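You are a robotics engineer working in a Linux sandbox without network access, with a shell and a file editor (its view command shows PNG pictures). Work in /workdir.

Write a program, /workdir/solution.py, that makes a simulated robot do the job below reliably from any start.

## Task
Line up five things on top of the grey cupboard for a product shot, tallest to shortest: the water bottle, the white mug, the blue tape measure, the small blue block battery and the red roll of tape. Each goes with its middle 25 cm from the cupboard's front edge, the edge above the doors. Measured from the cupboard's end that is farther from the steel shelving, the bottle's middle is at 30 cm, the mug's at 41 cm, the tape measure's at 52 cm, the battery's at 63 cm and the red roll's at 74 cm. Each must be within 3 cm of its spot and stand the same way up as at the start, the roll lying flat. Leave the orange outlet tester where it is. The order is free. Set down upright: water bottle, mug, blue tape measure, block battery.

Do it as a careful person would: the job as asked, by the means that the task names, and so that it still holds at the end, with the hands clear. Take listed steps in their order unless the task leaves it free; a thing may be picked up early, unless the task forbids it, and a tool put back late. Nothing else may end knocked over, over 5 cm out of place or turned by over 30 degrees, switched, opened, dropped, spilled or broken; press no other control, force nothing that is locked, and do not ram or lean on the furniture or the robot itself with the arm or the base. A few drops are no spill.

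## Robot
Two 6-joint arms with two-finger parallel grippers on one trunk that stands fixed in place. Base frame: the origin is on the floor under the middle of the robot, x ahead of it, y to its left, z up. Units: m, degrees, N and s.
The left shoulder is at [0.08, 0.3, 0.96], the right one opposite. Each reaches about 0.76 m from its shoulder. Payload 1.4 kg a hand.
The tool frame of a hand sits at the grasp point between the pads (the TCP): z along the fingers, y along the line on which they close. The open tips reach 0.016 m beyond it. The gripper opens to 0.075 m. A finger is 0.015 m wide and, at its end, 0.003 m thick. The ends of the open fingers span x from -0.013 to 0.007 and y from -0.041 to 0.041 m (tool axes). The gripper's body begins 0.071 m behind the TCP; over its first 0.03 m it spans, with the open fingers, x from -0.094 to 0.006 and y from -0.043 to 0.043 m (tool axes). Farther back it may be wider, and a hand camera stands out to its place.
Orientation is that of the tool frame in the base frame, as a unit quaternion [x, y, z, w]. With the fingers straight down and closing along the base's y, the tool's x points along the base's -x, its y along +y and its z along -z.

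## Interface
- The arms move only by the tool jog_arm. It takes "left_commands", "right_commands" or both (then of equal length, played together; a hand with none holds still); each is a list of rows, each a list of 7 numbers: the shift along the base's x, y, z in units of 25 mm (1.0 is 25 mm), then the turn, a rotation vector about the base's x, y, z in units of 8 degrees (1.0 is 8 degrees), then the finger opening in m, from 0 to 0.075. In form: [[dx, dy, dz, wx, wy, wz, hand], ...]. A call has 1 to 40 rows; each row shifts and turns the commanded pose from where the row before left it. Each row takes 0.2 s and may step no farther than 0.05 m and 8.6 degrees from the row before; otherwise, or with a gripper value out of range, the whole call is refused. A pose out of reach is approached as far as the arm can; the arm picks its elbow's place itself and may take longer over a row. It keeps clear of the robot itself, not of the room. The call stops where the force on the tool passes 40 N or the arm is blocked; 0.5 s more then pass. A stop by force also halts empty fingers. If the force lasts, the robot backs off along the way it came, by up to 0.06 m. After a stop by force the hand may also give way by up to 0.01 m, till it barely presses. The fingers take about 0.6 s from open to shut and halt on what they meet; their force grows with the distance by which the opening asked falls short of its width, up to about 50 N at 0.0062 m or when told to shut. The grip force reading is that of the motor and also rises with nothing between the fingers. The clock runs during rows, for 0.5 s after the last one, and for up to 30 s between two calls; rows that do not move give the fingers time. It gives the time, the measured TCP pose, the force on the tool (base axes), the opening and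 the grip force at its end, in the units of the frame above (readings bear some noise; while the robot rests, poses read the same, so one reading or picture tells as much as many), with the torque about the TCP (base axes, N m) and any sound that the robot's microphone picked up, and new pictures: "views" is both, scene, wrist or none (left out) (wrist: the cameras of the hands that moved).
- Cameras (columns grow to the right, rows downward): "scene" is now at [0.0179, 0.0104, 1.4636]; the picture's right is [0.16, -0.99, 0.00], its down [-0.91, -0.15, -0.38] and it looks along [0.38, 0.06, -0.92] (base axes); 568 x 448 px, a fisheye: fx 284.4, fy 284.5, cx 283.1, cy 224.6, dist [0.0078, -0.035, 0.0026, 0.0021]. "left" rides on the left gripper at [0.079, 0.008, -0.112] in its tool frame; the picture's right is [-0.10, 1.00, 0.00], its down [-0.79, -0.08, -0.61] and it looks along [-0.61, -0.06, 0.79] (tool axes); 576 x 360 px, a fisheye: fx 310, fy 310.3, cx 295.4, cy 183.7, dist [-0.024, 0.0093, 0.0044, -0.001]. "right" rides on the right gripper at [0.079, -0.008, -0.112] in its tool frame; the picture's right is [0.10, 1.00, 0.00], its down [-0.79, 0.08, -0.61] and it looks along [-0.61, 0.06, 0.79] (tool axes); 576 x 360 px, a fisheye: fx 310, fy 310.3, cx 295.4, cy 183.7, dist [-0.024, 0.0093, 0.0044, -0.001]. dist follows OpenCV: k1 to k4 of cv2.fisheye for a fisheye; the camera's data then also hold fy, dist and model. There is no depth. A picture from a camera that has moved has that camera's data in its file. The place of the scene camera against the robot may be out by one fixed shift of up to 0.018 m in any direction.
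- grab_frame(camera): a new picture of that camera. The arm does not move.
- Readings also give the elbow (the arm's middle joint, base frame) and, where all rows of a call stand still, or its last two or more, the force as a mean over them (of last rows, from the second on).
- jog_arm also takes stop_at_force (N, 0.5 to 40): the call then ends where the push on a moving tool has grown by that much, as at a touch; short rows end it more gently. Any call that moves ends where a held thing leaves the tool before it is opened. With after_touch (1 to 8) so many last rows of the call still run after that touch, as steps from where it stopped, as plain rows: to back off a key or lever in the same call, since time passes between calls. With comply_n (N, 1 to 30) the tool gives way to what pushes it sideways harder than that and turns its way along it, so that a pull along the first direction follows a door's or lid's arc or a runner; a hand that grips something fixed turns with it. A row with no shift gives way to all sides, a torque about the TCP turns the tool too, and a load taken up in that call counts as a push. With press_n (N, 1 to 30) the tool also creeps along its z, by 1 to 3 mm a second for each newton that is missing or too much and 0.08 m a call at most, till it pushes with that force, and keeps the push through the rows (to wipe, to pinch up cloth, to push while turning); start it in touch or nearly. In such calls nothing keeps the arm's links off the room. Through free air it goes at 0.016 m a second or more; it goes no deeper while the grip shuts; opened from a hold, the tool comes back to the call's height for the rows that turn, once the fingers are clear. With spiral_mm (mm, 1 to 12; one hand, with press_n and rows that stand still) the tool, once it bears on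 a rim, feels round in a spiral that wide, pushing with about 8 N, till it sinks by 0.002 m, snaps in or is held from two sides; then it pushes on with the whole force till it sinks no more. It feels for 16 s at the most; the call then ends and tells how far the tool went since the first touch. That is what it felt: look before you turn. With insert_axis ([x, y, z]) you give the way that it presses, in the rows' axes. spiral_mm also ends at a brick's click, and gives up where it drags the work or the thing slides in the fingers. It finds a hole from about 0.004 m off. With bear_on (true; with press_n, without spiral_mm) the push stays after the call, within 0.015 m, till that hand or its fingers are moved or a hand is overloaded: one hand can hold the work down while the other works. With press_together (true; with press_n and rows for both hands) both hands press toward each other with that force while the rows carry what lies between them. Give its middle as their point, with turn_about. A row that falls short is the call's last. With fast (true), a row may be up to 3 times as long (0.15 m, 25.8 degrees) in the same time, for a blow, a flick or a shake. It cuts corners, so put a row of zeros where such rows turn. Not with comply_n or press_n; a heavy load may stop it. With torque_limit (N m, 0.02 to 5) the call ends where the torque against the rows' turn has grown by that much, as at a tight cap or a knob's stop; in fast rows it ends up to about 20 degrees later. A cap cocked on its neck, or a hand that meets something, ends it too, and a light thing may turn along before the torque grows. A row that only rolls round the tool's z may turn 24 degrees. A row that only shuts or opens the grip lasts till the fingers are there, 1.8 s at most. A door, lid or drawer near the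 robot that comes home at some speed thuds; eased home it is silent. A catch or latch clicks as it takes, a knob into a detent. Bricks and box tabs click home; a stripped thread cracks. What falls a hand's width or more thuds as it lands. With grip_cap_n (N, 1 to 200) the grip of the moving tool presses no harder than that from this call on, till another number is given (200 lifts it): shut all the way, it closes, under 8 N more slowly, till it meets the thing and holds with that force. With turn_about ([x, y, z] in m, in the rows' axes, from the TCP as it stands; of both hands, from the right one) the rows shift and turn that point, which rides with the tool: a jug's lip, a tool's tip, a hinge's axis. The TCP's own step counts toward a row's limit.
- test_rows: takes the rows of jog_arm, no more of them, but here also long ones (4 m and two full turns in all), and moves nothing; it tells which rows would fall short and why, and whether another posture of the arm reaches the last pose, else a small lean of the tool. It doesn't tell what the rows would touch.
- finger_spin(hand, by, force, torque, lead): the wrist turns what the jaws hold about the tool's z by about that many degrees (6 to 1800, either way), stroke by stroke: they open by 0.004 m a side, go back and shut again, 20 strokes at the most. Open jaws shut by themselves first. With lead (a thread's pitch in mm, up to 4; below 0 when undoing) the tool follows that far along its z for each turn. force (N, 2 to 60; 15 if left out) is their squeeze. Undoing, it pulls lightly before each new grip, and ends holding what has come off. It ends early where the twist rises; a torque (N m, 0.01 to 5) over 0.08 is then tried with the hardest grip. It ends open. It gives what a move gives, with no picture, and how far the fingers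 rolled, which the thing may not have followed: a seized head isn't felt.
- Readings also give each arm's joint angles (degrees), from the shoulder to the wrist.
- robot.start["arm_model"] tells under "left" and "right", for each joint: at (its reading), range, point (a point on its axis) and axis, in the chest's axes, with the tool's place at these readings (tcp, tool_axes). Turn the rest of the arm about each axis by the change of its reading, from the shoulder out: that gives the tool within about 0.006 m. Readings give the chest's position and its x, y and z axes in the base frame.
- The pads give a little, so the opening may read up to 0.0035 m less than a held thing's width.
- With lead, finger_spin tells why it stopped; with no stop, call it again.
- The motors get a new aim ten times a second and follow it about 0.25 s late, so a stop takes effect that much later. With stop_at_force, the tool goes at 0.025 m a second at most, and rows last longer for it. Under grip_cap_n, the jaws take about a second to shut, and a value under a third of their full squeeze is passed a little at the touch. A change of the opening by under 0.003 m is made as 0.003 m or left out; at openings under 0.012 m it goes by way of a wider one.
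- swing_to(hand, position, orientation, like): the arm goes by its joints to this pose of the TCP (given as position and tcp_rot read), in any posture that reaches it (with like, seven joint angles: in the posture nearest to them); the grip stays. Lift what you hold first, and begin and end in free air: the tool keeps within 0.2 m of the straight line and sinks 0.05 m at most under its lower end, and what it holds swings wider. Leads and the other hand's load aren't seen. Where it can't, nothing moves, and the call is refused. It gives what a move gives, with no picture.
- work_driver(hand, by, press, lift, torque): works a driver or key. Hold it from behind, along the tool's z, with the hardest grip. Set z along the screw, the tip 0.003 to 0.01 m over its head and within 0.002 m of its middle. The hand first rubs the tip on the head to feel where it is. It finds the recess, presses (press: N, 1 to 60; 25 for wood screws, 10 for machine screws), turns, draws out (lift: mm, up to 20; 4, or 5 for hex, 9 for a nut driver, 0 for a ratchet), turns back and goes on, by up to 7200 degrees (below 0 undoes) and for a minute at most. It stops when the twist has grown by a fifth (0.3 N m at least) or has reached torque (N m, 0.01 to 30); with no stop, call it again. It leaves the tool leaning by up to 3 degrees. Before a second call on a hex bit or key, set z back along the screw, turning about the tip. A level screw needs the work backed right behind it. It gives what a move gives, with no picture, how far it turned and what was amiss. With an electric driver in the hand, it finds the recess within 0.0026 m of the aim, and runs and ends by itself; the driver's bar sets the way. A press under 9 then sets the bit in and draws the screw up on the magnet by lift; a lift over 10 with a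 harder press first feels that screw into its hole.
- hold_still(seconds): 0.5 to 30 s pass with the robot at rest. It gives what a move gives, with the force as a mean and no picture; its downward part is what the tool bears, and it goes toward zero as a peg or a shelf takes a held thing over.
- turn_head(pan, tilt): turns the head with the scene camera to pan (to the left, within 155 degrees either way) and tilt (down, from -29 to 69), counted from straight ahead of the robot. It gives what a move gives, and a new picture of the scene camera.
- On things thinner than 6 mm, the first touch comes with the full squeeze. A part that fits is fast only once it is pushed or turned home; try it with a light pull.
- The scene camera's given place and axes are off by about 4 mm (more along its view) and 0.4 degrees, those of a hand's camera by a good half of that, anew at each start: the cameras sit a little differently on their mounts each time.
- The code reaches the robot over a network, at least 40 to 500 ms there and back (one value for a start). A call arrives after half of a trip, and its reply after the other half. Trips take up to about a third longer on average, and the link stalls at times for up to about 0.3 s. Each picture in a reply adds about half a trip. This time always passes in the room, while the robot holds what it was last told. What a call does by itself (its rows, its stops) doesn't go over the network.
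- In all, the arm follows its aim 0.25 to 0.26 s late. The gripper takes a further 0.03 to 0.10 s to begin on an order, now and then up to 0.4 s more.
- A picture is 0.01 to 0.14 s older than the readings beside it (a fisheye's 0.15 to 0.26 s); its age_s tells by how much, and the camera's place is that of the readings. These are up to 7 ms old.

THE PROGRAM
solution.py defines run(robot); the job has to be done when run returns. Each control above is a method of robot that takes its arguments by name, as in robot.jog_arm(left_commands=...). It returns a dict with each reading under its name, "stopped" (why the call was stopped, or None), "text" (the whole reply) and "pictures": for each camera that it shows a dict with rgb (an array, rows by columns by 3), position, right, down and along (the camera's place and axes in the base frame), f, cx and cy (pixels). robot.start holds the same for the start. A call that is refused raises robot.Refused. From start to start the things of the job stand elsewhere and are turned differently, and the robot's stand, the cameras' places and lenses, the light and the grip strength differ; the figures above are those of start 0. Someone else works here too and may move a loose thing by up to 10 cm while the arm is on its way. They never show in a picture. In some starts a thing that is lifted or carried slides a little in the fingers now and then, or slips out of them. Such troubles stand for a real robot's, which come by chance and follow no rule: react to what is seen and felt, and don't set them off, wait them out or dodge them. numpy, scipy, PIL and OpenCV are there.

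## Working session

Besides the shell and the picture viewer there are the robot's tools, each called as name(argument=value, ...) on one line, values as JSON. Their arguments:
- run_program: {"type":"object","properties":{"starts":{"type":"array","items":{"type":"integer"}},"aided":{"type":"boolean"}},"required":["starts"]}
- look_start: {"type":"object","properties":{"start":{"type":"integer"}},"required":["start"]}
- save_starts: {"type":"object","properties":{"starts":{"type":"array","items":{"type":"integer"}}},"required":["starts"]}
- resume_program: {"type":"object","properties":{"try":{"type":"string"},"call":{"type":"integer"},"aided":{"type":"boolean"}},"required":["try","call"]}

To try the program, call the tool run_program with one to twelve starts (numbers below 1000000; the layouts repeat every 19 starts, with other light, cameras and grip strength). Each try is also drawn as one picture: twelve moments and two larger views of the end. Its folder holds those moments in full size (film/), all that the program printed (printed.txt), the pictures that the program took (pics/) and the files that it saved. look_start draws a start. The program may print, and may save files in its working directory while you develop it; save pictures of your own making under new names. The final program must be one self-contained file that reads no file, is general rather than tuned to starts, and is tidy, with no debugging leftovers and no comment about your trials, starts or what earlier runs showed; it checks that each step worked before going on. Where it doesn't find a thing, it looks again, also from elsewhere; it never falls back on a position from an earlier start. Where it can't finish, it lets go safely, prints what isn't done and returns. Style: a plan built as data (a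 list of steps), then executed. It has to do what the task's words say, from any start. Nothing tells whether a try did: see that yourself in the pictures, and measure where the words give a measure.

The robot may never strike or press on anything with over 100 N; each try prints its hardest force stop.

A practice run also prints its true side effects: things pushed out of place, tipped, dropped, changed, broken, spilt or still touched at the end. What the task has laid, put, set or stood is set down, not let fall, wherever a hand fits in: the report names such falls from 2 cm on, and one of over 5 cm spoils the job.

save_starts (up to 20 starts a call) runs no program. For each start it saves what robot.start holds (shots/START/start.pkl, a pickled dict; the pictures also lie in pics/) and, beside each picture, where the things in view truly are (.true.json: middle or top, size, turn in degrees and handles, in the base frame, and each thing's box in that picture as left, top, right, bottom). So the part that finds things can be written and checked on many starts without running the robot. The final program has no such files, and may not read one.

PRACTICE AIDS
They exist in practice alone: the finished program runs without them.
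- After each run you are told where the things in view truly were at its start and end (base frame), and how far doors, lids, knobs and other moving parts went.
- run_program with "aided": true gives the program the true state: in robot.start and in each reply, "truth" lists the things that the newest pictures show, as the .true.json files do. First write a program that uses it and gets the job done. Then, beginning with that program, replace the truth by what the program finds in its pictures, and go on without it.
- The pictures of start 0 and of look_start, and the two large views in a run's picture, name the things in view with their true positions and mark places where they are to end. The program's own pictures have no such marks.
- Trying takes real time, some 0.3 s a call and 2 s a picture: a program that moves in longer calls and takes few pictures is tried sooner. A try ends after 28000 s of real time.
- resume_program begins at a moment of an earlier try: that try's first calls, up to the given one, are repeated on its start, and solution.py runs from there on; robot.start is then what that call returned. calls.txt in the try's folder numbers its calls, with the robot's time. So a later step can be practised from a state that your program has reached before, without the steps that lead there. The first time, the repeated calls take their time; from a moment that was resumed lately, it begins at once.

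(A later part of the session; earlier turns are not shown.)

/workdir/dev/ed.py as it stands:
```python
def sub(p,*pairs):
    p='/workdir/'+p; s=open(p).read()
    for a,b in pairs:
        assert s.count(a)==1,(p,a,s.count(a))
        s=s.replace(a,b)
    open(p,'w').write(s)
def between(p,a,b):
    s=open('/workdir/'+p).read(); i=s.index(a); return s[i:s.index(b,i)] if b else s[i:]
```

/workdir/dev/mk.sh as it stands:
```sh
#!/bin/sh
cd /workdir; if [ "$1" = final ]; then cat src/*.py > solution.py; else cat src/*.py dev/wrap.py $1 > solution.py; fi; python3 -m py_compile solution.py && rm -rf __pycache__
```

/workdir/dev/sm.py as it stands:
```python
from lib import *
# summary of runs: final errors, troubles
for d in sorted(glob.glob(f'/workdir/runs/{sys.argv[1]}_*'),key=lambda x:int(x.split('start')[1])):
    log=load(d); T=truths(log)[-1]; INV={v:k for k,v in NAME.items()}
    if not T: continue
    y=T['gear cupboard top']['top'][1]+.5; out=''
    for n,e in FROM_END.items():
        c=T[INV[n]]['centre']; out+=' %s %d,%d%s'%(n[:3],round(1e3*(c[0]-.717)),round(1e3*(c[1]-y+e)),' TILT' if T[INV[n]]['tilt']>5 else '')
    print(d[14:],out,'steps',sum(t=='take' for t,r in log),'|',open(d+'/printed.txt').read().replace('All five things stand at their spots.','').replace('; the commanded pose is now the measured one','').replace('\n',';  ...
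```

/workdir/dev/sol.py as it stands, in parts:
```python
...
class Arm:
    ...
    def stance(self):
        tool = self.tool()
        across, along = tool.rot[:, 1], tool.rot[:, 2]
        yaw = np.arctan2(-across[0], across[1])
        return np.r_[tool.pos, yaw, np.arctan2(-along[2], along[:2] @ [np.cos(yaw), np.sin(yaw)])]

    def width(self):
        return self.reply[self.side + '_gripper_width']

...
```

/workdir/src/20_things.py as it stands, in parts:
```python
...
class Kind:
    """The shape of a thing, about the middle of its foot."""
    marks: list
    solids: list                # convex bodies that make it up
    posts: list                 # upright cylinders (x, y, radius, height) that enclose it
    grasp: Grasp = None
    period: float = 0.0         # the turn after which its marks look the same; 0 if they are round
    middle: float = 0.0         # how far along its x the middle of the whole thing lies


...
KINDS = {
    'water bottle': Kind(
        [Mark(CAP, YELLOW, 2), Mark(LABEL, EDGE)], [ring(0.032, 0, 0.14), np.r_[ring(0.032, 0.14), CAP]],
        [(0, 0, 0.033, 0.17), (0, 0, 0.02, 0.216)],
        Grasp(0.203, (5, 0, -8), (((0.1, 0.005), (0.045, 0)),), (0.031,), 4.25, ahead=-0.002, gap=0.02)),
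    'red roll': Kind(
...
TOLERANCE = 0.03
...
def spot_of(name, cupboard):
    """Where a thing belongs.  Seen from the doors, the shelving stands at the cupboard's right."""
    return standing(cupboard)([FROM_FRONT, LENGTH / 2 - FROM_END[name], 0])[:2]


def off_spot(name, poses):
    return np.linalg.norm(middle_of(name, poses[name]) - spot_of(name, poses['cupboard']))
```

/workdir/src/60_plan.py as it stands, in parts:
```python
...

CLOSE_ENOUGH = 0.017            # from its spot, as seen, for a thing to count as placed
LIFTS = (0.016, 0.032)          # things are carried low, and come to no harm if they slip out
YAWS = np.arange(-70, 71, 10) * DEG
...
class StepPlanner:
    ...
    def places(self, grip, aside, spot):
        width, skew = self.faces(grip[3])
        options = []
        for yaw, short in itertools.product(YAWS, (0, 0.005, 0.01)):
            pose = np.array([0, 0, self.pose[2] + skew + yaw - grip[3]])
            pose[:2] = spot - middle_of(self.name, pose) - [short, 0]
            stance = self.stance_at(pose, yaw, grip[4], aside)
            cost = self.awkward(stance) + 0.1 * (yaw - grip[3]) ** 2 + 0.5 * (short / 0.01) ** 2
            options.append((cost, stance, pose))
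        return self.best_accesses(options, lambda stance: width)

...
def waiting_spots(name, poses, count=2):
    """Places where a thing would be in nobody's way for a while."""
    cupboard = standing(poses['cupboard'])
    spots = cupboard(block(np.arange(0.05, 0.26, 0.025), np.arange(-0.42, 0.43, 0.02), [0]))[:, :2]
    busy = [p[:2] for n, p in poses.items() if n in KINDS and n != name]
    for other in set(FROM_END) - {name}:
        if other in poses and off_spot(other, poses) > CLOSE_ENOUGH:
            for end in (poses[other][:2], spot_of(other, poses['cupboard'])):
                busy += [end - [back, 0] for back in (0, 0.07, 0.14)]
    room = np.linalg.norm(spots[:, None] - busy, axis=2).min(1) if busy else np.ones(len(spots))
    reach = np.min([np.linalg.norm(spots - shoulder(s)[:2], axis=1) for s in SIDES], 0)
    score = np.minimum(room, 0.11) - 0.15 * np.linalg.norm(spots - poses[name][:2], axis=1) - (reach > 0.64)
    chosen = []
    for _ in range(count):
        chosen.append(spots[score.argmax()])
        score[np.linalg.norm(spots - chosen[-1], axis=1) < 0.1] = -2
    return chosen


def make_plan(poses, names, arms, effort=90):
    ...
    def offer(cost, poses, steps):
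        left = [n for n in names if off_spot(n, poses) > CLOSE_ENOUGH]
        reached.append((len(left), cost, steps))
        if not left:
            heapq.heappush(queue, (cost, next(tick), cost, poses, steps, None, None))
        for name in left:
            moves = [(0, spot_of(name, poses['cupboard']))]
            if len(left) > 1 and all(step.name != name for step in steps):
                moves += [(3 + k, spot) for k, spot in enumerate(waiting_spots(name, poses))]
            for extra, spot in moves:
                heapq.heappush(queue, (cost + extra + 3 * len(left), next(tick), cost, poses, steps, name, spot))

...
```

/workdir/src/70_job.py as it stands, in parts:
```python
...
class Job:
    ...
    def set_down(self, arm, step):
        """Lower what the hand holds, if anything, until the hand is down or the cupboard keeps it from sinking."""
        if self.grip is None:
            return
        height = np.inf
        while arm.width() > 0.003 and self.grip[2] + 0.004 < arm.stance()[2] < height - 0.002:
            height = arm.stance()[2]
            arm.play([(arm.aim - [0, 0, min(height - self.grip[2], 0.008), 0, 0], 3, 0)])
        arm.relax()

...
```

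```bash
cd /workdir/dev; cat > e4.py <<'E'
from ed import *
sub('src/70_job.py',
('''        """Lower what the hand holds, if anything, until the hand is down or the cupboard keeps it from sinking."""
        if self.grip is None:
            return
        height = np.inf
        while arm.width() > 0.003 and self.grip[2] + 0.004 < arm.stance()[2] < height - 0.002:
''','''        """Lower what the hand holds, if anything, until the hand is sent down to where it gripped, or sinks no more."""
        if self.grip is None:
            return
        height = np.inf
        while arm.width() > 0.003 and arm.aim[2] > self.grip[2] and self.grip[2] + 0.003 < arm.stance()[2] < height - 0.002:
'''))
sub('src/60_plan.py',
('''CLOSE_ENOUGH = 0.017            # from its spot, as seen, for a thing to count as placed
''','''SHORT = (0.004, 0.007, 0.01)    # how far short of its spot a thing is aimed, as it creeps forward when set down
'''),
("for yaw, short in itertools.product(YAWS, (0, 0.005, 0.01)):","for yaw, (rank, short) in itertools.product(YAWS, enumerate(SHORT)):"),
("0.5 * (short / 0.01) ** 2","0.12 * rank ** 2"),
("if other in poses and off_spot(other, poses) > CLOSE_ENOUGH:","if other in poses and not well_placed(other, poses):"),
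("left = [n for n in names if off_spot(n, poses) > CLOSE_ENOUGH]","left = [n for n in names if not well_placed(n, poses)]"))
sub('src/20_things.py',
("# how far along its x the middle of the whole thing lies","# how far along its x a handle draws its middle"),
('''spot_of(name, poses['cupboard']))
''','''spot_of(name, poses['cupboard']))


def well_placed(name, poses):
    """Whether a thing is so near its spot that the map's error, or a handle that counts or not, cannot matter."""
    return off_spot(name, poses) < TOLERANCE - 0.011 - KINDS[name].middle / 2
'''))
E
python3 e4.py; cd ..; dev/mk.sh
```

```text
(no output)
```

run_program(starts=[19,20,21,22,23,24,25,26,27,28,29,30], aided=true)

```text
start 19: the program ran to its end; ended at 221 s after 65 calls; force stops 0; side effects: none; picture: runs/014_start19/film.png
truly, at the start (base frame, m): water bottle middle [0.499, -0.047, 0.986], turned -160.0 degrees; gear cupboard top top [0.683, -0.2, 0.88], turned -90.0 degrees; mug middle [0.569, -0.141, 0.927], turned 0.0 degrees; tape measure middle [0.586, -0.414, 0.913], turned 0.0 degrees; block battery middle [0.505, -0.449, 0.904], turned 43.0 degrees; insulating tape middle [0.518, -0.252, 0.889], turned -7.0 degrees; outlet tester middle [0.56, 0.184, 0.894], turned 0.0 degrees; right gear cupboard door middle [0.457, -0.449, 0.68], turned to 0.0 degrees (shut 0.0, open 108.0); left gear cupboard door middle [0.457, 0.049, 0.68], turned to 0.0 degrees (shut 0.0, open 108.0); lid middle [0.499, -0.047, 1.09], turned -160.0 degrees
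truly, at the end (base frame, m): water bottle middle [0.715, 0.003, 0.986], turned -171.0 degrees; gear cupboard top top [0.683, -0.2, 0.88], turned -90.0 degrees; mug middle [0.724, -0.11, 0.927], turned 6.0 degrees; tape measure middle [0.712, -0.221, 0.913], turned 30.0 degrees; block battery middle [0.721, -0.33, 0.904], turned 90.0 degrees; insulating tape middle [0.723, -0.44, 0.889], turned -9.0 degrees; right gear cupboard door middle [0.457, -0.449, 0.68], turned to 0.0 degrees (shut 0.0, open 108.0)
truly, parts that move: right gear cupboard door turns from 0 (shut) to 108 (open) degrees: 0 at the start, 0 to 0 on the way, 0 at the end; left gear cupboard door turns from 0 (shut) to 108 (open) degrees: 0 at the start, 0 to 0 on the way, 0 at the end
All five things stand at their spots.

start 20: the program ran to its end; ended at 450 s after 123 calls; force stops 0; side effects: none; picture: runs/014_start20/film.png
truly, at the start (base frame, m): water bottle middle [0.57, 0.071, 0.986], turned -78.0 degrees; gear cupboard top top [0.683, -0.15, 0.88], turned -90.0 degrees; mug middle [0.556, -0.072, 0.927], turned 0.0 degrees; tape measure middle [0.591, -0.328, 0.913], turned 0.0 degrees; block battery middle [0.69, -0.445, 0.904], turned -35.0 degrees; insulating tape middle [0.492, -0.24, 0.889], turned -180.0 degrees; outlet tester middle [0.56, 0.234, 0.894], turned 0.0 degrees; right gear cupboard door middle [0.457, -0.399, 0.68], turned to 0.0 degrees (shut 0.0, open 108.0); left gear cupboard door middle [0.457, 0.099, 0.68], turned to 0.0 degrees (shut 0.0, open 108.0); lid middle [0.57, 0.071, 1.09], turned -78.0 degrees
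truly, at the end (base frame, m): water bottle middle [0.72, 0.043, 0.986], turned -76.0 degrees; gear cupboard top top [0.683, -0.15, 0.88], turned -90.0 degrees; mug middle [0.711, -0.057, 0.927], turned 7.0 degrees; tape measure middle [0.711, -0.169, 0.913], turned 10.0 degrees; block battery middle [0.716, -0.278, 0.904], turned 11.0 degrees; insulating tape middle [0.713, -0.387, 0.889], turned 171.0 degrees; outlet tester middle [0.56, 0.234, 0.894], turned 0.0 degrees; right gear cupboard door middle [0.457, -0.399, 0.68], turned to 0.0 degrees (shut 0.0, open 108.0)
truly, parts that move: right gear cupboard door turns from 0 (shut) to 108 (open) degrees: 0 at the start, 0 to 0 on the way, 0 at the end; left gear cupboard door turns from 0 (shut) to 108 (open) degrees: 0 at the start, 0 to 0 on the way, 0 at the end
the red roll is not where it was
All five things stand at their spots.

start 21: the program did not end by itself; ended at 39 s after 11 calls; force stops 0; side effects: none; picture: runs/014_start21/film.png
truly, at the start (base frame, m): water bottle middle [0.586, 0.054, 0.986], turned 158.0 degrees; gear cupboard top top [0.683, -0.15, 0.88], turned -90.0 degrees; mug middle [0.616, -0.15, 0.927], turned 0.0 degrees; tape measure middle [0.656, -0.336, 0.913], turned 0.0 degrees; insulating tape middle [0.495, -0.215, 0.889], turned 91.0 degrees; outlet tester middle [0.56, 0.234, 0.894], turned 0.0 degrees; right gear cupboard door middle [0.457, -0.399, 0.68], turned to 0.0 degrees (shut 0.0, open 108.0); left gear cupboard door middle [0.457, 0.099, 0.68], turned to 0.0 degrees (shut 0.0, open 108.0); lid middle [0.586, 0.054, 1.09], turned 158.0 degrees
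truly, at the end (base frame, m): water bottle middle [0.586, 0.054, 0.986], turned 158.0 degrees; gear cupboard top top [0.683, -0.15, 0.88], turned -90.0 degrees; mug middle [0.616, -0.15, 0.927], turned 0.0 degrees; tape measure middle [0.656, -0.336, 0.913], turned 0.0 degrees; block battery middle [0.524, -0.364, 0.904], turned 63.0 degrees; insulating tape middle [0.495, -0.215, 0.889], turned 91.0 degrees; right gear cupboard door middle [0.457, -0.399, 0.68], turned to 0.0 degrees (shut 0.0, open 108.0); outlet tester middle [0.56, 0.234, 0.894], turned 0.0 degrees
truly, parts that move: right gear cupboard door turns from 0 (shut) to 108 (open) degrees: 0 at the start, 0 to 0 on the way, 0 at the end; left gear cupboard door turns from 0 (shut) to 108 (open) degrees: 0 at the start, 0 to 0 on the way, 0 at the end

start 22: the program ran to its end; ended at 258 s after 71 calls; force stops 0; side effects: none; picture: runs/014_start22/film.png
truly, at the start (base frame, m): water bottle middle [0.528, -0.067, 0.986], turned -42.0 degrees; gear cupboard top top [0.683, -0.2, 0.88], turned -90.0 degrees; mug middle [0.659, -0.108, 0.927], turned 0.0 degrees; tape measure middle [0.609, -0.415, 0.913], turned 0.0 degrees; block battery middle [0.691, -0.462, 0.904], turned 50.0 degrees; insulating tape middle [0.523, -0.201, 0.889], turned -49.0 degrees; outlet tester middle [0.56, 0.184, 0.894], turned 0.0 degrees; right gear cupboard door middle [0.457, -0.449, 0.68], turned to 0.0 degrees (shut 0.0, open 108.0); left gear cupboard door middle [0.457, 0.049, 0.68], turned to 0.0 degrees (shut 0.0, open 108.0); lid middle [0.528, -0.067, 1.09], turned -42.0 degrees
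truly, at the end (base frame, m): water bottle middle [0.72, -0.005, 0.986], turned -32.0 degrees; gear cupboard top top [0.683, -0.2, 0.88], turned -90.0 degrees; mug middle [0.72, -0.116, 0.927], turned 4.0 degrees; tape measure middle [0.714, -0.223, 0.913], turned 28.0 degrees; block battery middle [0.726, -0.333, 0.904], turned 95.0 degrees; insulating tape middle [0.713, -0.443, 0.889], turned -70.0 degrees; right gear cupboard door middle [0.457, -0.449, 0.68], turned to 0.0 degrees (shut 0.0, open 108.0); outlet tester middle [0.56, 0.184, 0.894], turned 0.0 degrees
truly, parts that move: right gear cupboard door turns from 0 (shut) to 108 (open) degrees: 0 at the start, 0 to 0 on the way, 0 at the end; left gear cupboard door turns from 0 (shut) to 108 (open) degrees: 0 at the start, 0 to 0 on the way, 0 at the end
the mug is not where it was
the battery is not where it was
All five things stand at their spots.

start 23: the program ran to its end; ended at 220 s after 63 calls; force stops 0; side effects: none; picture: runs/014_start23/film.png
truly, at the start (base frame, m): water bottle middle [0.662, 0.091, 0.986], turned -107.0 degrees; gear cupboard top top [0.683, -0.2, 0.88], turned -90.0 degrees; mug middle [0.692, -0.156, 0.927], turned 0.0 degrees; tape measure middle [0.629, -0.384, 0.913], turned 0.0 degrees; block battery middle [0.553, -0.428, 0.904], turned 82.0 degrees; insulating tape middle [0.583, -0.19, 0.889], turned 8.0 degrees; outlet tester middle [0.56, 0.184, 0.894], turned 0.0 degrees; right gear cupboard door middle [0.457, -0.449, 0.68], turned to 0.0 degrees (shut 0.0, open 108.0); left gear cupboard door middle [0.457, 0.049, 0.68], turned to 0.0 degrees (shut 0.0, open 108.0); lid middle [0.662, 0.091, 1.09], turned -107.0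 degrees
truly, at the end (base frame, m): water bottle middle [0.721, -0.001, 0.986], turned -107.0 degrees; gear cupboard top top [0.683, -0.2, 0.88], turned -90.0 degrees; mug middle [0.722, -0.115, 0.927], turned 2.0 degrees; tape measure middle [0.713, -0.221, 0.913], turned 20.0 degrees; block battery middle [0.717, -0.331, 0.904], turned 69.0 degrees; insulating tape middle [0.718, -0.442, 0.889], turned -2.0 degrees; right gear cupboard door middle [0.457, -0.449, 0.68], turned to 0.0 degrees (shut 0.0, open 108.0); outlet tester middle [0.56, 0.184, 0.894], turned 0.0 degrees
truly, parts that move: right gear cupboard door turns from 0 (shut) to 108 (open) degrees: 0 at the start, 0 to 0 on the way, 0 at the end; left gear cupboard door turns from 0 (shut) to 108 (open) degrees: 0 at the start, 0 to 0 on the way, 0 at the end
All five things stand at their spots.

start 24: the program did not end by itself; ended at 34 s after 11 calls; force stops 0; side effects: none; picture: runs/014_start24/film.png
truly, at the start (base frame, m): water bottle middle [0.658, 0.081, 0.986], turned 76.0 degrees; gear cupboard top top [0.683, -0.2, 0.88], turned -90.0 degrees; mug middle [0.665, -0.189, 0.927], turned 0.0 degrees; tape measure middle [0.665, -0.348, 0.913], turned 0.0 degrees; block battery middle [0.496, -0.425, 0.904], turned 167.0 degrees; insulating tape middle [0.534, -0.261, 0.889], turned -84.0 degrees; outlet tester middle [0.56, 0.184, 0.894], turned 0.0 degrees; right gear cupboard door middle [0.457, -0.449, 0.68], turned to 0.0 degrees (shut 0.0, open 108.0); left gear cupboard door middle [0.457, 0.049, 0.68], turned to 0.0 degrees (shut 0.0, open 108.0); lid middle [0.658, 0.081, 1.09], turned 76.0 degrees
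truly, at the end (base frame, m): water bottle middle [0.658, 0.081, 0.986], turned 76.0 degrees; gear cupboard top top [0.683, -0.2, 0.88], turned -90.0 degrees; mug middle [0.665, -0.189, 0.927], turned 0.0 degrees; tape measure middle [0.665, -0.348, 0.913], turned 0.0 degrees; block battery middle [0.496, -0.425, 0.904], turned 167.0 degrees; insulating tape middle [0.534, -0.261, 0.889], turned -84.0 degrees; right gear cupboard door middle [0.457, -0.449, 0.68], turned to 0.0 degrees (shut 0.0, open 108.0); outlet tester middle [0.56, 0.184, 0.894], turned 0.0 degrees
truly, parts that move: right gear cupboard door turns from 0 (shut) to 108 (open) degrees: 0 at the start, 0 to 0 on the way, 0 at the end; left gear cupboard door turns from 0 (shut) to 108 (open) degrees: 0 at the start, 0 to 0 on the way, 0 at the end

start 25: the program ran to its end; ended at 242 s after 63 calls; force stops 0; side effects: none; picture: runs/014_start25/film.png
truly, at the start (base frame, m): water bottle middle [0.657, -0.018, 0.986], turned 16.0 degrees; gear cupboard top top [0.683, -0.15, 0.88], turned -90.0 degrees; mug middle [0.677, -0.165, 0.927], turned 0.0 degrees; tape measure middle [0.51, -0.385, 0.913], turned 0.0 degrees; block battery middle [0.614, -0.414, 0.904], turned 60.0 degrees; insulating tape middle [0.554, -0.209, 0.889], turned -88.0 degrees; outlet tester middle [0.56, 0.234, 0.894], turned 0.0 degrees; right gear cupboard door middle [0.457, -0.399, 0.68], turned to 0.0 degrees (shut 0.0, open 108.0); left gear cupboard door middle [0.457, 0.099, 0.68], turned to 0.0 degrees (shut 0.0, open 108.0); lid middle [0.657, -0.018, 1.09], turned 16.0 degrees
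truly, at the end (base frame, m): water bottle middle [0.715, 0.046, 0.986], turned 26.0 degrees; gear cupboard top top [0.683, -0.15, 0.88], turned -90.0 degrees; mug middle [0.725, -0.064, 0.927], turned 7.0 degrees; tape measure middle [0.715, -0.175, 0.913], turned 39.0 degrees; block battery middle [0.717, -0.283, 0.904], turned 101.0 degrees; insulating tape middle [0.721, -0.391, 0.889], turned -99.0 degrees; outlet tester middle [0.56, 0.234, 0.894], turned 0.0 degrees; right gear cupboard door middle [0.457, -0.399, 0.68], turned to 0.0 degrees (shut 0.0, open 108.0)
truly, parts that move: right gear cupboard door turns from 0 (shut) to 108 (open) degrees: 0 at the start, 0 to 0 on the way, 0 at the end; left gear cupboard door turns from 0 (shut) to 108 (open) degrees: 0 at the start, 0 to 0 on the way, 0 at the end
All five things stand at their spots.

start 26: the program did not end by itself; ended at 42 s after 12 calls; force stops 0; side effects: none; picture: runs/014_start26/film.png
truly, at the start (base frame, m): water bottle middle [0.627, 0.045, 0.986], turned -40.0 degrees; gear cupboard top top [0.683, -0.2, 0.88], turned -90.0 degrees; mug middle [0.54, -0.159, 0.927], turned 0.0 degrees; tape measure middle [0.607, -0.415, 0.913], turned 0.0 degrees; block battery middle [0.578, -0.475, 0.904], turned -166.0 degrees; insulating tape middle [0.58, -0.25, 0.889], turned 0.0 degrees; outlet tester middle [0.56, 0.184, 0.894], turned 0.0 degrees; right gear cupboard door middle [0.457, -0.449, 0.68], turned to 0.0 degrees (shut 0.0, open 108.0); left gear cupboard door middle [0.457, 0.049, 0.68], turned to 0.0 degrees (shut 0.0, open 108.0); lid middle [0.627, 0.045, 1.09], turned -40.0 degrees
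truly, at the end (base frame, m): water bottle middle [0.627, 0.045, 0.986], turned -40.0 degrees; gear cupboard top top [0.683, -0.2, 0.88], turned -90.0 degrees; mug middle [0.54, -0.159, 0.927], turned 0.0 degrees; tape measure middle [0.607, -0.415, 0.913], turned 0.0 degrees; block battery middle [0.578, -0.475, 0.904], turned -166.0 degrees; insulating tape middle [0.58, -0.25, 0.889], turned 0.0 degrees; right gear cupboard door middle [0.457, -0.449, 0.68], turned to 0.0 degrees (shut 0.0, open 108.0); outlet tester middle [0.56, 0.184, 0.894], turned 0.0 degrees
truly, parts that move: right gear cupboard door turns from 0 (shut) to 108 (open) degrees: 0 at the start, 0 to 0 on the way, 0 at the end; left gear cupboard door turns from 0 (shut) to 108 (open) degrees: 0 at the start, 0 to 0 on the way, 0 at the end

start 27: the program ran to its end; ended at 229 s after 63 calls; force stops 0; side effects: none; picture: runs/014_start27/film.png
truly, at the start (base frame, m): water bottle middle [0.649, -0.053, 0.986], turned -148.0 degrees; gear cupboard top top [0.683, -0.2, 0.88], turned -90.0 degrees; mug middle [0.526, -0.1, 0.927], turned 0.0 degrees; tape measure middle [0.619, -0.396, 0.913], turned 0.0 degrees; block battery middle [0.537, -0.455, 0.904], turned -26.0 degrees; insulating tape middle [0.597, -0.258, 0.889], turned 10.0 degrees; outlet tester middle [0.56, 0.184, 0.894], turned 0.0 degrees; right gear cupboard door middle [0.457, -0.449, 0.68], turned to 0.0 degrees (shut 0.0, open 108.0); left gear cupboard door middle [0.457, 0.049, 0.68], turned to 0.0 degrees (shut 0.0, open 108.0); lid middle [0.649, -0.053, 1.09], turned -148.0 degrees
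truly, at the end (base frame, m): water bottle middle [0.718, -0.01, 0.986], turned -137.0 degrees; gear cupboard top top [0.683, -0.2, 0.88], turned -90.0 degrees; mug middle [0.722, -0.113, 0.927], turned -27.0 degrees; tape measure middle [0.713, -0.221, 0.913], turned -10.0 degrees; block battery middle [0.712, -0.333, 0.904], turned 10.0 degrees; insulating tape middle [0.708, -0.439, 0.889], turned 0.0 degrees; right gear cupboard door middle [0.457, -0.449, 0.68], turned to 0.0 degrees (shut 0.0, open 108.0); outlet tester middle [0.56, 0.184, 0.894], turned 0.0 degrees
truly, parts that move: right gear cupboard door turns from 0 (shut) to 108 (open) degrees: 0 at the start, 0 to 0 on the way, 0 at the end; left gear cupboard door turns from 0 (shut) to 108 (open) degrees: 0 at the start, 0 to 0 on the way, 0 at the end
All five things stand at their spots.

start 28: the program ran to its end; ended at 249 s after 64 calls; force stops 0; side effects: none; picture: runs/014_start28/film.png
truly, at the start (base frame, m): water bottle middle [0.513, -0.095, 0.986], turned 140.0 degrees; gear cupboard top top [0.683, -0.2, 0.88], turned -90.0 degrees; mug middle [0.63, -0.128, 0.927], turned 0.0 degrees; tape measure middle [0.539, -0.434, 0.913], turned 0.0 degrees; block battery middle [0.482, -0.487, 0.904], turned 108.0 degrees; insulating tape middle [0.63, -0.244, 0.889], turned -10.0 degrees; outlet tester middle [0.56, 0.184, 0.894], turned 0.0 degrees; right gear cupboard door middle [0.457, -0.449, 0.68], turned to 0.0 degrees (shut 0.0, open 108.0); lid middle [0.513, -0.095, 1.09], turned 140.0 degrees; left gear cupboard door middle [0.457, 0.049, 0.68], turned to 0.0 degrees (shut 0.0, open 108.0)
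truly, at the end (base frame, m): water bottle middle [0.714, -0.001, 0.986], turned 149.0 degrees; gear cupboard top top [0.683, -0.2, 0.88], turned -90.0 degrees; mug middle [0.726, -0.112, 0.927], turned -3.0 degrees; tape measure middle [0.717, -0.217, 0.913], turned 0.0 degrees; block battery middle [0.72, -0.332, 0.904], turned 90.0 degrees; insulating tape middle [0.709, -0.438, 0.889], turned -28.0 degrees; right gear cupboard door middle [0.457, -0.449, 0.68], turned to 0.0 degrees (shut 0.0, open 108.0); outlet tester middle [0.56, 0.184, 0.894], turned 0.0 degrees
truly, parts that move: right gear cupboard door turns from 0 (shut) to 108 (open) degrees: 0 at the start, 0 to 0 on the way, 0 at the end; left gear cupboard door turns from 0 (shut) to 108 (open) degrees: 0 at the start, 0 to 0 on the way, 0 at the end
the right arm: stopped in row 23 (right hand): the held thing left the tool; the commanded pose is now the measured one
All five things stand at their spots.

start 29: the program ran to its end; ended at 237 s after 67 calls; force stops 0; side effects: none; picture: runs/014_start29/film.png
truly, at the start (base frame, m): water bottle middle [0.66, 0.068, 0.986], turned 19.0 degrees; gear cupboard top top [0.683, -0.2, 0.88], turned -90.0 degrees; mug middle [0.661, -0.107, 0.927], turned 0.0 degrees; tape measure middle [0.599, -0.307, 0.913], turned 0.0 degrees; block battery middle [0.677, -0.467, 0.904], turned -130.0 degrees; insulating tape middle [0.554, -0.237, 0.889], turned -109.0 degrees; outlet tester middle [0.56, 0.184, 0.894], turned 0.0 degrees; right gear cupboard door middle [0.457, -0.449, 0.68], turned to 0.0 degrees (shut 0.0, open 108.0); left gear cupboard door middle [0.457, 0.049, 0.68], turned to 0.0 degrees (shut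 0.0, open 108.0); lid middle [0.66, 0.068, 1.09], turned 19.0 degrees
truly, at the end (base frame, m): water bottle middle [0.718, 0.0, 0.986], turned 19.0 degrees; gear cupboard top top [0.683, -0.2, 0.88], turned -90.0 degrees; mug middle [0.725, -0.11, 0.927], turned 0.0 degrees; tape measure middle [0.708, -0.22, 0.913], turned 10.0 degrees; block battery middle [0.714, -0.331, 0.904], turned -90.0 degrees; insulating tape middle [0.719, -0.438, 0.889], turned -119.0 degrees; right gear cupboard door middle [0.457, -0.449, 0.68], turned to 0.0 degrees (shut 0.0, open 108.0); outlet tester middle [0.56, 0.184, 0.894], turned 0.0 degrees
truly, parts that move: right gear cupboard door turns from 0 (shut) to 108 (open) degrees: 0 at the start, 0 to 0 on the way, 0 at the end; left gear cupboard door turns from 0 (shut) to 108 (open) degrees: 0 at the start, 0 to 0 on the way, 0 at the end
the red roll is not where it was
All five things stand at their spots.

start 30: the program ran to its end; ended at 217 s after 63 calls; force stops 0; side effects: none; picture: runs/014_start30/film.png
truly, at the start (base frame, m): water bottle middle [0.648, 0.003, 0.986], turned -93.0 degrees; gear cupboard top top [0.683, -0.2, 0.88], turned -90.0 degrees; mug middle [0.521, -0.083, 0.927], turned 0.0 degrees; tape measure middle [0.609, -0.356, 0.913], turned 0.0 degrees; block battery middle [0.538, -0.412, 0.904], turned 150.0 degrees; insulating tape middle [0.513, -0.226, 0.889], turned -158.0 degrees; outlet tester middle [0.56, 0.184, 0.894], turned 0.0 degrees; right gear cupboard door middle [0.457, -0.449, 0.68], turned to 0.0 degrees (shut 0.0, open 108.0); left gear cupboard door middle [0.457, 0.049, 0.68], turned to 0.0 degrees (shut 0.0, open 108.0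); lid middle [0.648, 0.003, 1.09], turned -93.0 degrees
truly, at the end (base frame, m): water bottle middle [0.72, -0.002, 0.986], turned -83.0 degrees; gear cupboard top top [0.683, -0.2, 0.88], turned -90.0 degrees; mug middle [0.726, -0.114, 0.927], turned -17.0 degrees; tape measure middle [0.712, -0.221, 0.913], turned 30.0 degrees; block battery middle [0.711, -0.331, 0.904], turned 179.0 degrees; insulating tape middle [0.719, -0.437, 0.889], turned 179.0 degrees; outlet tester middle [0.56, 0.184, 0.894], turned 0.0 degrees; right gear cupboard door middle [0.457, -0.449, 0.68], turned to 0.0 degrees (shut 0.0, open 108.0)
truly, parts that move: right gear cupboard door turns from 0 (shut) to 108 (open) degrees: 0 at the start, 0 to 0 on the way, 0 at the end; left gear cupboard door turns from 0 (shut) to 108 (open) degrees: 0 at the start, 0 to 0 on the way, 0 at the end
All five things stand at their spots.
```

```bash
cd /workdir/dev; export OMP_NUM_THREADS=1 OPENBLAS_NUM_THREADS=1; python3 sm.py 014
```

```text
014_start19  wat -2,3 mug 7,0 tap -5,-1 bat 4,0 red 6,0 steps 5 | ; 
014_start20  wat 3,-7 mug -6,3 tap -6,1 bat -1,2 red -4,3 steps 10 | the red roll is not where it was; ; Traceback (most recent call last):
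  File "/workdir/dev/sm.py", line 4, in <module>
    log=load(d); T=truths(log)[-1]; INV={v:k for k,v in NAME.items()}
  File "/workdir/dev/lib.py", line 43, in load
    log=pickle.load(open(d+'/log.pkl','rb'))
                    ~~~~^^^^^^^^^^^^^^^^^^^
FileNotFoundError: [Errno 2] No such file or directory: '/workdir/runs/014_start21/log.pkl'
```

```bash
cd /workdir; for s in 21 24 26; do echo "== $s"; ls -la runs/014_start$s runs/014_start$s/pics | head -40; cat runs/014_start$s/printed.txt; cut -c1-200 runs/014_start$s/calls.txt; cut -c1-200 runs/014_start$s/notes.txt 2>/dev/null| tail -12; done; free -m; df -h /workdir /tmp; ps aux --sort=-%mem | head -8
```

```text
== 21
runs/014_start21:
total 1108
drwxr-xr-x  4 agent agent    4096 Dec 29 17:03 .
drwxr-xr-x 67 agent agent    4096 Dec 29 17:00 ..
-rw-r--r--  1 agent agent     190 Jan  1  1970 calls.txt
drwxr-xr-x  2 agent agent    4096 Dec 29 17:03 film
-rw-r--r--  1 agent agent 1032297 Jan  1  1970 film.png
-rw-r--r--  1 agent agent    1774 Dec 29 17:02 notes.txt
drwxr-xr-x  2 agent agent    4096 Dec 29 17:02 pics
-rw-r--r--  1 agent agent       0 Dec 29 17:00 printed.txt
-rw-r--r--  1 agent agent   70024 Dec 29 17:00 solution.py

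runs/014_start21/pics:
total 3208
drwxr-xr-x 2 agent agent   4096 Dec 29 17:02 .
drwxr-xr-x 4 agent agent   4096 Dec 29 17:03 ..
-rw-r--r-- 1 agent agent    272 Jan  1  1970 000_left.json
-rw-r--r-- 1 agent agent 264482 Jan  1  1970 000_left.png
-rw-r--r-- 1 agent agent    274 Jan  1  1970 000_right.json
-rw-r--r-- 1 agent agent 300388 Jan  1  1970 000_right.png
-rw-r--r-- 1 agent agent    273 Jan  1  1970 000_scene.json
-rw-r--r-- 1 agent agent 318556 Jan  1  1970 000_scene.png
-rw-r--r-- 1 agent agent    272 Jan  1  1970 004_scene.json
-rw-r--r-- 1 agent agent 302819 Jan  1  1970 004_scene.png
-rw-r--r-- 1 agent agent    274 Jan  1  1970 005_scene.json
-rw-r--r-- 1 agent agent 308662 Jan  1  1970 005_scene.png
-rw-r--r-- 1 agent agent    271 Jan  1  1970 006_left.json
-rw-r--r-- 1 agent agent 267379 Jan  1  1970 006_left.png
-rw-r--r-- 1 agent agent    271 Jan  1  1970 008_left.json
-rw-r--r-- 1 agent agent 276011 Jan  1  1970 008_left.png
-rw-r--r-- 1 agent agent    274 Jan  1  1970 009_left.json
-rw-r--r-- 1 agent agent 258550 Jan  1  1970 009_left.png
-rw-r--r-- 1 agent agent    274 Jan  1  1970 012_right.json
-rw-r--r-- 1 agent agent 301998 Jan  1  1970 012_right.png
-rw-r--r-- 1 agent agent    272 Jan  1  1970 014_right.json
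-rw-r--r-- 1 agent agent 305043 Jan  1  1970 014_right.png
-rw-r--r-- 1 agent agent    271 Jan  1  1970 015_right.json
-rw-r--r-- 1 agent agent 303600 Jan  1  1970 015_right.png
1 3.8 s jog_arm
2 7.7 s jog_arm
3 9.2 s turn_head
4 11.8 s turn_head
5 18.6 s jog_arm
6 21.4 s jog_arm
7 25.1 s jog_arm
8 28.7 s jog_arm
9 31.8 s jog_arm
10 34.6 s jog_arm
11 38.2 s jog_arm
    hand  cup 0.7/0.88 wat 0.4/0.80 red 1.0/0.85 out 1.0/0.62 bat 1.0/0.84 mug 0.7/0.74 
  7 calibrate l t25 aim [ 370  420 1000  -12   48] err [ 0.  -0.6  1.3 -0.2 -0. ] w75.0 F [-2 -2 -1] sl180
    learn [-0.4 -3.7 -1.7 -0.8  0.2 -0.1] chi 6
    hand  cup 0.6/0.88 wat 0.4/0.85 red 0.8/0.78 out 1.0/0.47 tap 0.4/0.90 bat 0.4/0.89 mug 1.0/0.82 
  8 calibrate l t29 aim [ 240  430 1050   32   45] err [-0.3  0.8 -0.1 -0.2 -0. ] w75.0 F [ 0 -1 -3] sl211
  9 calibrate r t32 aim [ 350 -270 1050   15   60] err [-0.2  0.4  0.4  0.1  0.1] w75.0 F [0 0 0] sl143
    learn [-3.9 -9.5  1.2 -1.9  0.4  1.7] chi 2
    hand  cup 0.7/0.93 wat 0.1/0.81 red 1.0/0.90 out 1.0/0.61 tap 0.7/0.85 bat 1.0/0.79 mug 1.0/0.85 
  10 calibrate r t35 aim [ 370 -140 1020   35   48] err [-0.3 -0.4 -0.8 -0.1 -0.1] w75.0 F [ 0 -1  1] sl179
    learn [ 0.9 -1.  -0.4 -0.5 -0.1  0.1] chi 3
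    hand  cup 0.3/0.89 wat 0.5/0.77 red 0.7/0.86 out 0.6/0.76 tap 0.9/0.69 mug 1.0/0.81 
  11 calibrate r t38 aim [ 370 -420 1000   12   48] err [-0.1 -0.7 -1.4 -0.1  0.2] w75.0 F [-2  4 -2] sl186
== 24
runs/014_start24:
total 1088
drwxr-xr-x  4 agent agent    4096 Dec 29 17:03 .
drwxr-xr-x 67 agent agent    4096 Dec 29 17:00 ..
-rw-r--r--  1 agent agent     190 Jan  1  1970 calls.txt
drwxr-xr-x  2 agent agent    4096 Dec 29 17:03 film
-rw-r--r--  1 agent agent 1014743 Jan  1  1970 film.png
-rw-r--r--  1 agent agent    1758 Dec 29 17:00 notes.txt
drwxr-xr-x  2 agent agent    4096 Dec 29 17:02 pics
-rw-r--r--  1 agent agent       0 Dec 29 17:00 printed.txt
-rw-r--r--  1 agent agent   70024 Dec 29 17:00 solution.py

runs/014_start24/pics:
total 3076
drwxr-xr-x 2 agent agent   4096 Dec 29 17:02 .
drwxr-xr-x 4 agent agent   4096 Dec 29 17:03 ..
-rw-r--r-- 1 agent agent    272 Jan  1  1970 000_left.json
-rw-r--r-- 1 agent agent 268878 Jan  1  1970 000_left.png
-rw-r--r-- 1 agent agent    274 Jan  1  1970 000_right.json
-rw-r--r-- 1 agent agent 264515 Jan  1  1970 000_right.png
-rw-r--r-- 1 agent agent    274 Jan  1  1970 000_scene.json
-rw-r--r-- 1 agent agent 307815 Jan  1  1970 000_scene.png
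-rw-r--r-- 1 agent agent    271 Jan  1  1970 004_scene.json
-rw-r--r-- 1 agent agent 300175 Jan  1  1970 004_scene.png
-rw-r--r-- 1 agent agent    274 Jan  1  1970 005_scene.json
-rw-r--r-- 1 agent agent 309509 Jan  1  1970 005_scene.png
-rw-r--r-- 1 agent agent    273 Jan  1  1970 006_left.json
-rw-r--r-- 1 agent agent 276266 Jan  1  1970 006_left.png
-rw-r--r-- 1 agent agent    271 Jan  1  1970 008_left.json
-rw-r--r-- 1 agent agent 278027 Jan  1  1970 008_left.png
-rw-r--r-- 1 agent agent    273 Jan  1  1970 009_left.json
-rw-r--r-- 1 agent agent 268292 Jan  1  1970 009_left.png
-rw-r--r-- 1 agent agent    274 Jan  1  1970 012_right.json
-rw-r--r-- 1 agent agent 265197 Jan  1  1970 012_right.png
-rw-r--r-- 1 agent agent    274 Jan  1  1970 014_right.json
-rw-r--r-- 1 agent agent 266516 Jan  1  1970 014_right.png
-rw-r--r-- 1 agent agent    275 Jan  1  1970 015_right.json
-rw-r--r-- 1 agent agent 268892 Jan  1  1970 015_right.png
1 3.6 s jog_arm
2 7.4 s jog_arm
3 8.7 s turn_head
4 10.9 s turn_head
5 17.1 s jog_arm
6 19.3 s jog_arm
7 22.9 s jog_arm
8 26.1 s jog_arm
9 28.8 s jog_arm
10 31.1 s jog_arm
11 34.4 s jog_arm
    hand  cup 0.7/0.86 wat 0.2/0.83 red 1.0/0.79 out 1.0/0.55 bat 1.0/0.78 mug 0.7/0.56 
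  7 calibrate l t23 aim [ 370  420 1000  -12   48] err [-0.4 -0.  -0.9  0.1  0.1] w75.0 F [-2 -3 -2] sl177
    learn [-1.5 -3.3 -0.9 -0.4 -0.  -0.1] chi 4
    hand  cup 0.5/0.87 wat 0.2/0.81 red 1.0/0.73 out 1.0/0.40 tap 0.6/0.79 mug 1.0/0.70 
  8 calibrate l t26 aim [ 240  430 1050   32   45] err [-2.1  0.1  1.  -0.1 -0.1] w75.0 F [ 1 -3 -5] sl208
  9 calibrate r t29 aim [ 350 -270 1050   15   60] err [-0.3  0.2 -0.1 -0.4  0.1] w75.0 F [-4  0 -3] sl143
    learn [ -4.2 -11.    0.1   1.    1.6   2.3] chi 2
    hand  cup 0.6/0.92 red 1.0/0.90 out 1.0/0.63 tap 0.7/0.89 bat 1.0/0.86 mug 1.0/0.82 
  10 calibrate r t31 aim [ 370 -140 1020   35   48] err [-0.1 -3.9 -1.5  0.   0.4] w75.0 F [2 0 2] sl178
    learn [ 1.1 -2.4 -1.3 -0.8  0.1  0.2] chi 8
    hand  cup 0.4/0.90 wat 0.5/0.75 red 1.0/0.89 out 0.7/0.87 tap 0.9/0.75 mug 1.0/0.85 
  11 calibrate r t34 aim [ 370 -420 1000   12   48] err [-1.4  1.5 -0.9  0.   0.2] w75.0 F [-2  2 -1] sl191
== 26
runs/014_start26:
total 1120
drwxr-xr-x  4 agent agent    4096 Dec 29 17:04 .
drwxr-xr-x 67 agent agent    4096 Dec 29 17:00 ..
-rw-r--r--  1 agent agent     208 Jan  1  1970 calls.txt
drwxr-xr-x  2 agent agent    4096 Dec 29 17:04 film
-rw-r--r--  1 agent agent 1044865 Jan  1  1970 film.png
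-rw-r--r--  1 agent agent    1851 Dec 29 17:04 notes.txt
drwxr-xr-x  2 agent agent    4096 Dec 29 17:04 pics
-rw-r--r--  1 agent agent       0 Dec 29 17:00 printed.txt
-rw-r--r--  1 agent agent   70024 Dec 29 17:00 solution.py

runs/014_start26/pics:
total 3192
drwxr-xr-x 2 agent agent   4096 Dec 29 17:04 .
drwxr-xr-x 4 agent agent   4096 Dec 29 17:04 ..
-rw-r--r-- 1 agent agent    274 Jan  1  1970 000_left.json
-rw-r--r-- 1 agent agent 298783 Jan  1  1970 000_left.png
-rw-r--r-- 1 agent agent    272 Jan  1  1970 000_right.json
-rw-r--r-- 1 agent agent 275837 Jan  1  1970 000_right.png
-rw-r--r-- 1 agent agent    274 Jan  1  1970 000_scene.json
-rw-r--r-- 1 agent agent 292165 Jan  1  1970 000_scene.png
-rw-r--r-- 1 agent agent    272 Jan  1  1970 004_scene.json
-rw-r--r-- 1 agent agent 285562 Jan  1  1970 004_scene.png
-rw-r--r-- 1 agent agent    274 Jan  1  1970 005_scene.json
-rw-r--r-- 1 agent agent 289574 Jan  1  1970 005_scene.png
-rw-r--r-- 1 agent agent    272 Jan  1  1970 006_left.json
-rw-r--r-- 1 agent agent 303528 Jan  1  1970 006_left.png
-rw-r--r-- 1 agent agent    272 Jan  1  1970 008_left.json
-rw-r--r-- 1 agent agent 310734 Jan  1  1970 008_left.png
-rw-r--r-- 1 agent agent    272 Jan  1  1970 009_left.json
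-rw-r--r-- 1 agent agent 298550 Jan  1  1970 009_left.png
-rw-r--r-- 1 agent agent    273 Jan  1  1970 012_right.json
-rw-r--r-- 1 agent agent 278671 Jan  1  1970 012_right.png
-rw-r--r-- 1 agent agent    272 Jan  1  1970 014_right.json
-rw-r--r-- 1 agent agent 279283 Jan  1  1970 014_right.png
-rw-r--r-- 1 agent agent    272 Jan  1  1970 015_right.json
-rw-r--r-- 1 agent agent 279885 Jan  1  1970 015_right.png
1 3.7 s jog_arm
2 7.2 s jog_arm
3 8.6 s turn_head
4 11.0 s turn_head
5 17.7 s jog_arm
6 20.2 s jog_arm
7 23.9 s jog_arm
8 26.9 s jog_arm
9 30.1 s jog_arm
10 33.3 s jog_arm
11 38.0 s jog_arm
12 42.0 s jog_arm
    learn [ 0.9 -1.8 -0.4 -0.5  0.  -0.1] chi 2
    hand  cup 0.6/0.89 wat 0.4/0.87 out 1.0/0.40 tap 0.2/0.40 bat 0.7/0.62 mug 1.0/0.82 
  8 calibrate l t27 aim [ 240  430 1050   32   45] err [-0.6  1.6  0.9  0.1  0.1] w75.0 F [ 0  0 -2] sl214
  9 calibrate r t30 aim [ 350 -270 1050   15   60] err [ 1.2 -0.4  0.4  0.2  0. ] w75.0 F [-3 -2 -3] sl142
    learn [ 8.7 -0.1  0.2 -2.2  1.   0.4] chi 2
    hand  cup 0.7/0.94 red 1.0/0.89 out 1.0/0.64 tap 1.0/0.74 bat 1.0/0.66 mug 0.8/0.88 
  10 calibrate r t33 aim [ 370 -140 1020   35   48] err [-0.9  0.4  2.1 -0.2 -0.1] w75.0 F [0 0 2] sl185
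    learn [ 1.5 -0.9 -0.3 -0.3 -0.   0.1] chi 1
    hand  cup 0.4/0.93 wat 0.6/0.75 red 1.0/0.88 out 0.8/0.78 mug 0.9/0.81 
  11 calibrate r t38 aim [ 370 -420 1000   12   48] err [-1.7  0.9 -0.1  0.1  0.2] w75.0 F [-1  3 -3] sl190
    learn [ 1.1  1.9 -0.7  0.3  0.3  0.2] chi 2
    hand  cup 0.6/0.90 wat 0.7/0.78 red 0.9/0.87 out 1.0/0.62 tap 1.0/0.82 bat 1.0/0.75 mug 1.0/0.88 
               total        used        free      shared  buff/cache   available
Mem:            3984         320        3693          13         188        3664
Swap:              0           0           0
Filesystem      Size  Used Avail Use% Mounted on
/dev/vda        252G  3.4G   78G   5% /
/dev/vda        252G  3.4G   78G   5% /
USER       PID %CPU %MEM    VSZ   RSS TTY      STAT START   TIME COMMAND
root         1  0.5  0.3  65560 13352 ?        S<Ll 14:45   0:50 /process_api --firecracker-init --addr 0.0.0.0:2024 --max-ws-buffer-size 32768 --block-local-connections --log-vsock-port 5002 --control-vsock-port 5001 --listen-vsock-port 2024 --tcp-readiness-only --auth-required
agent    17780  0.0  0.1   7112  4236 ?        R    17:17   0:00 ps aux --sort=-%mem
agent      434  0.0  0.0   5960  3412 ?        Ss   14:45   0:00 bash /dev/fd/3
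agent    17781  0.0  0.0   7696  3192 ?        S    17:17   0:00 head -8
agent    17756  0.0  0.0   5960  3148 ?        S    17:17   0:00 bash /dev/fd/3
agent    17757  0.0  0.0   5700  2852 ?        S    17:17   0:00 bash /dev/fd/3
```

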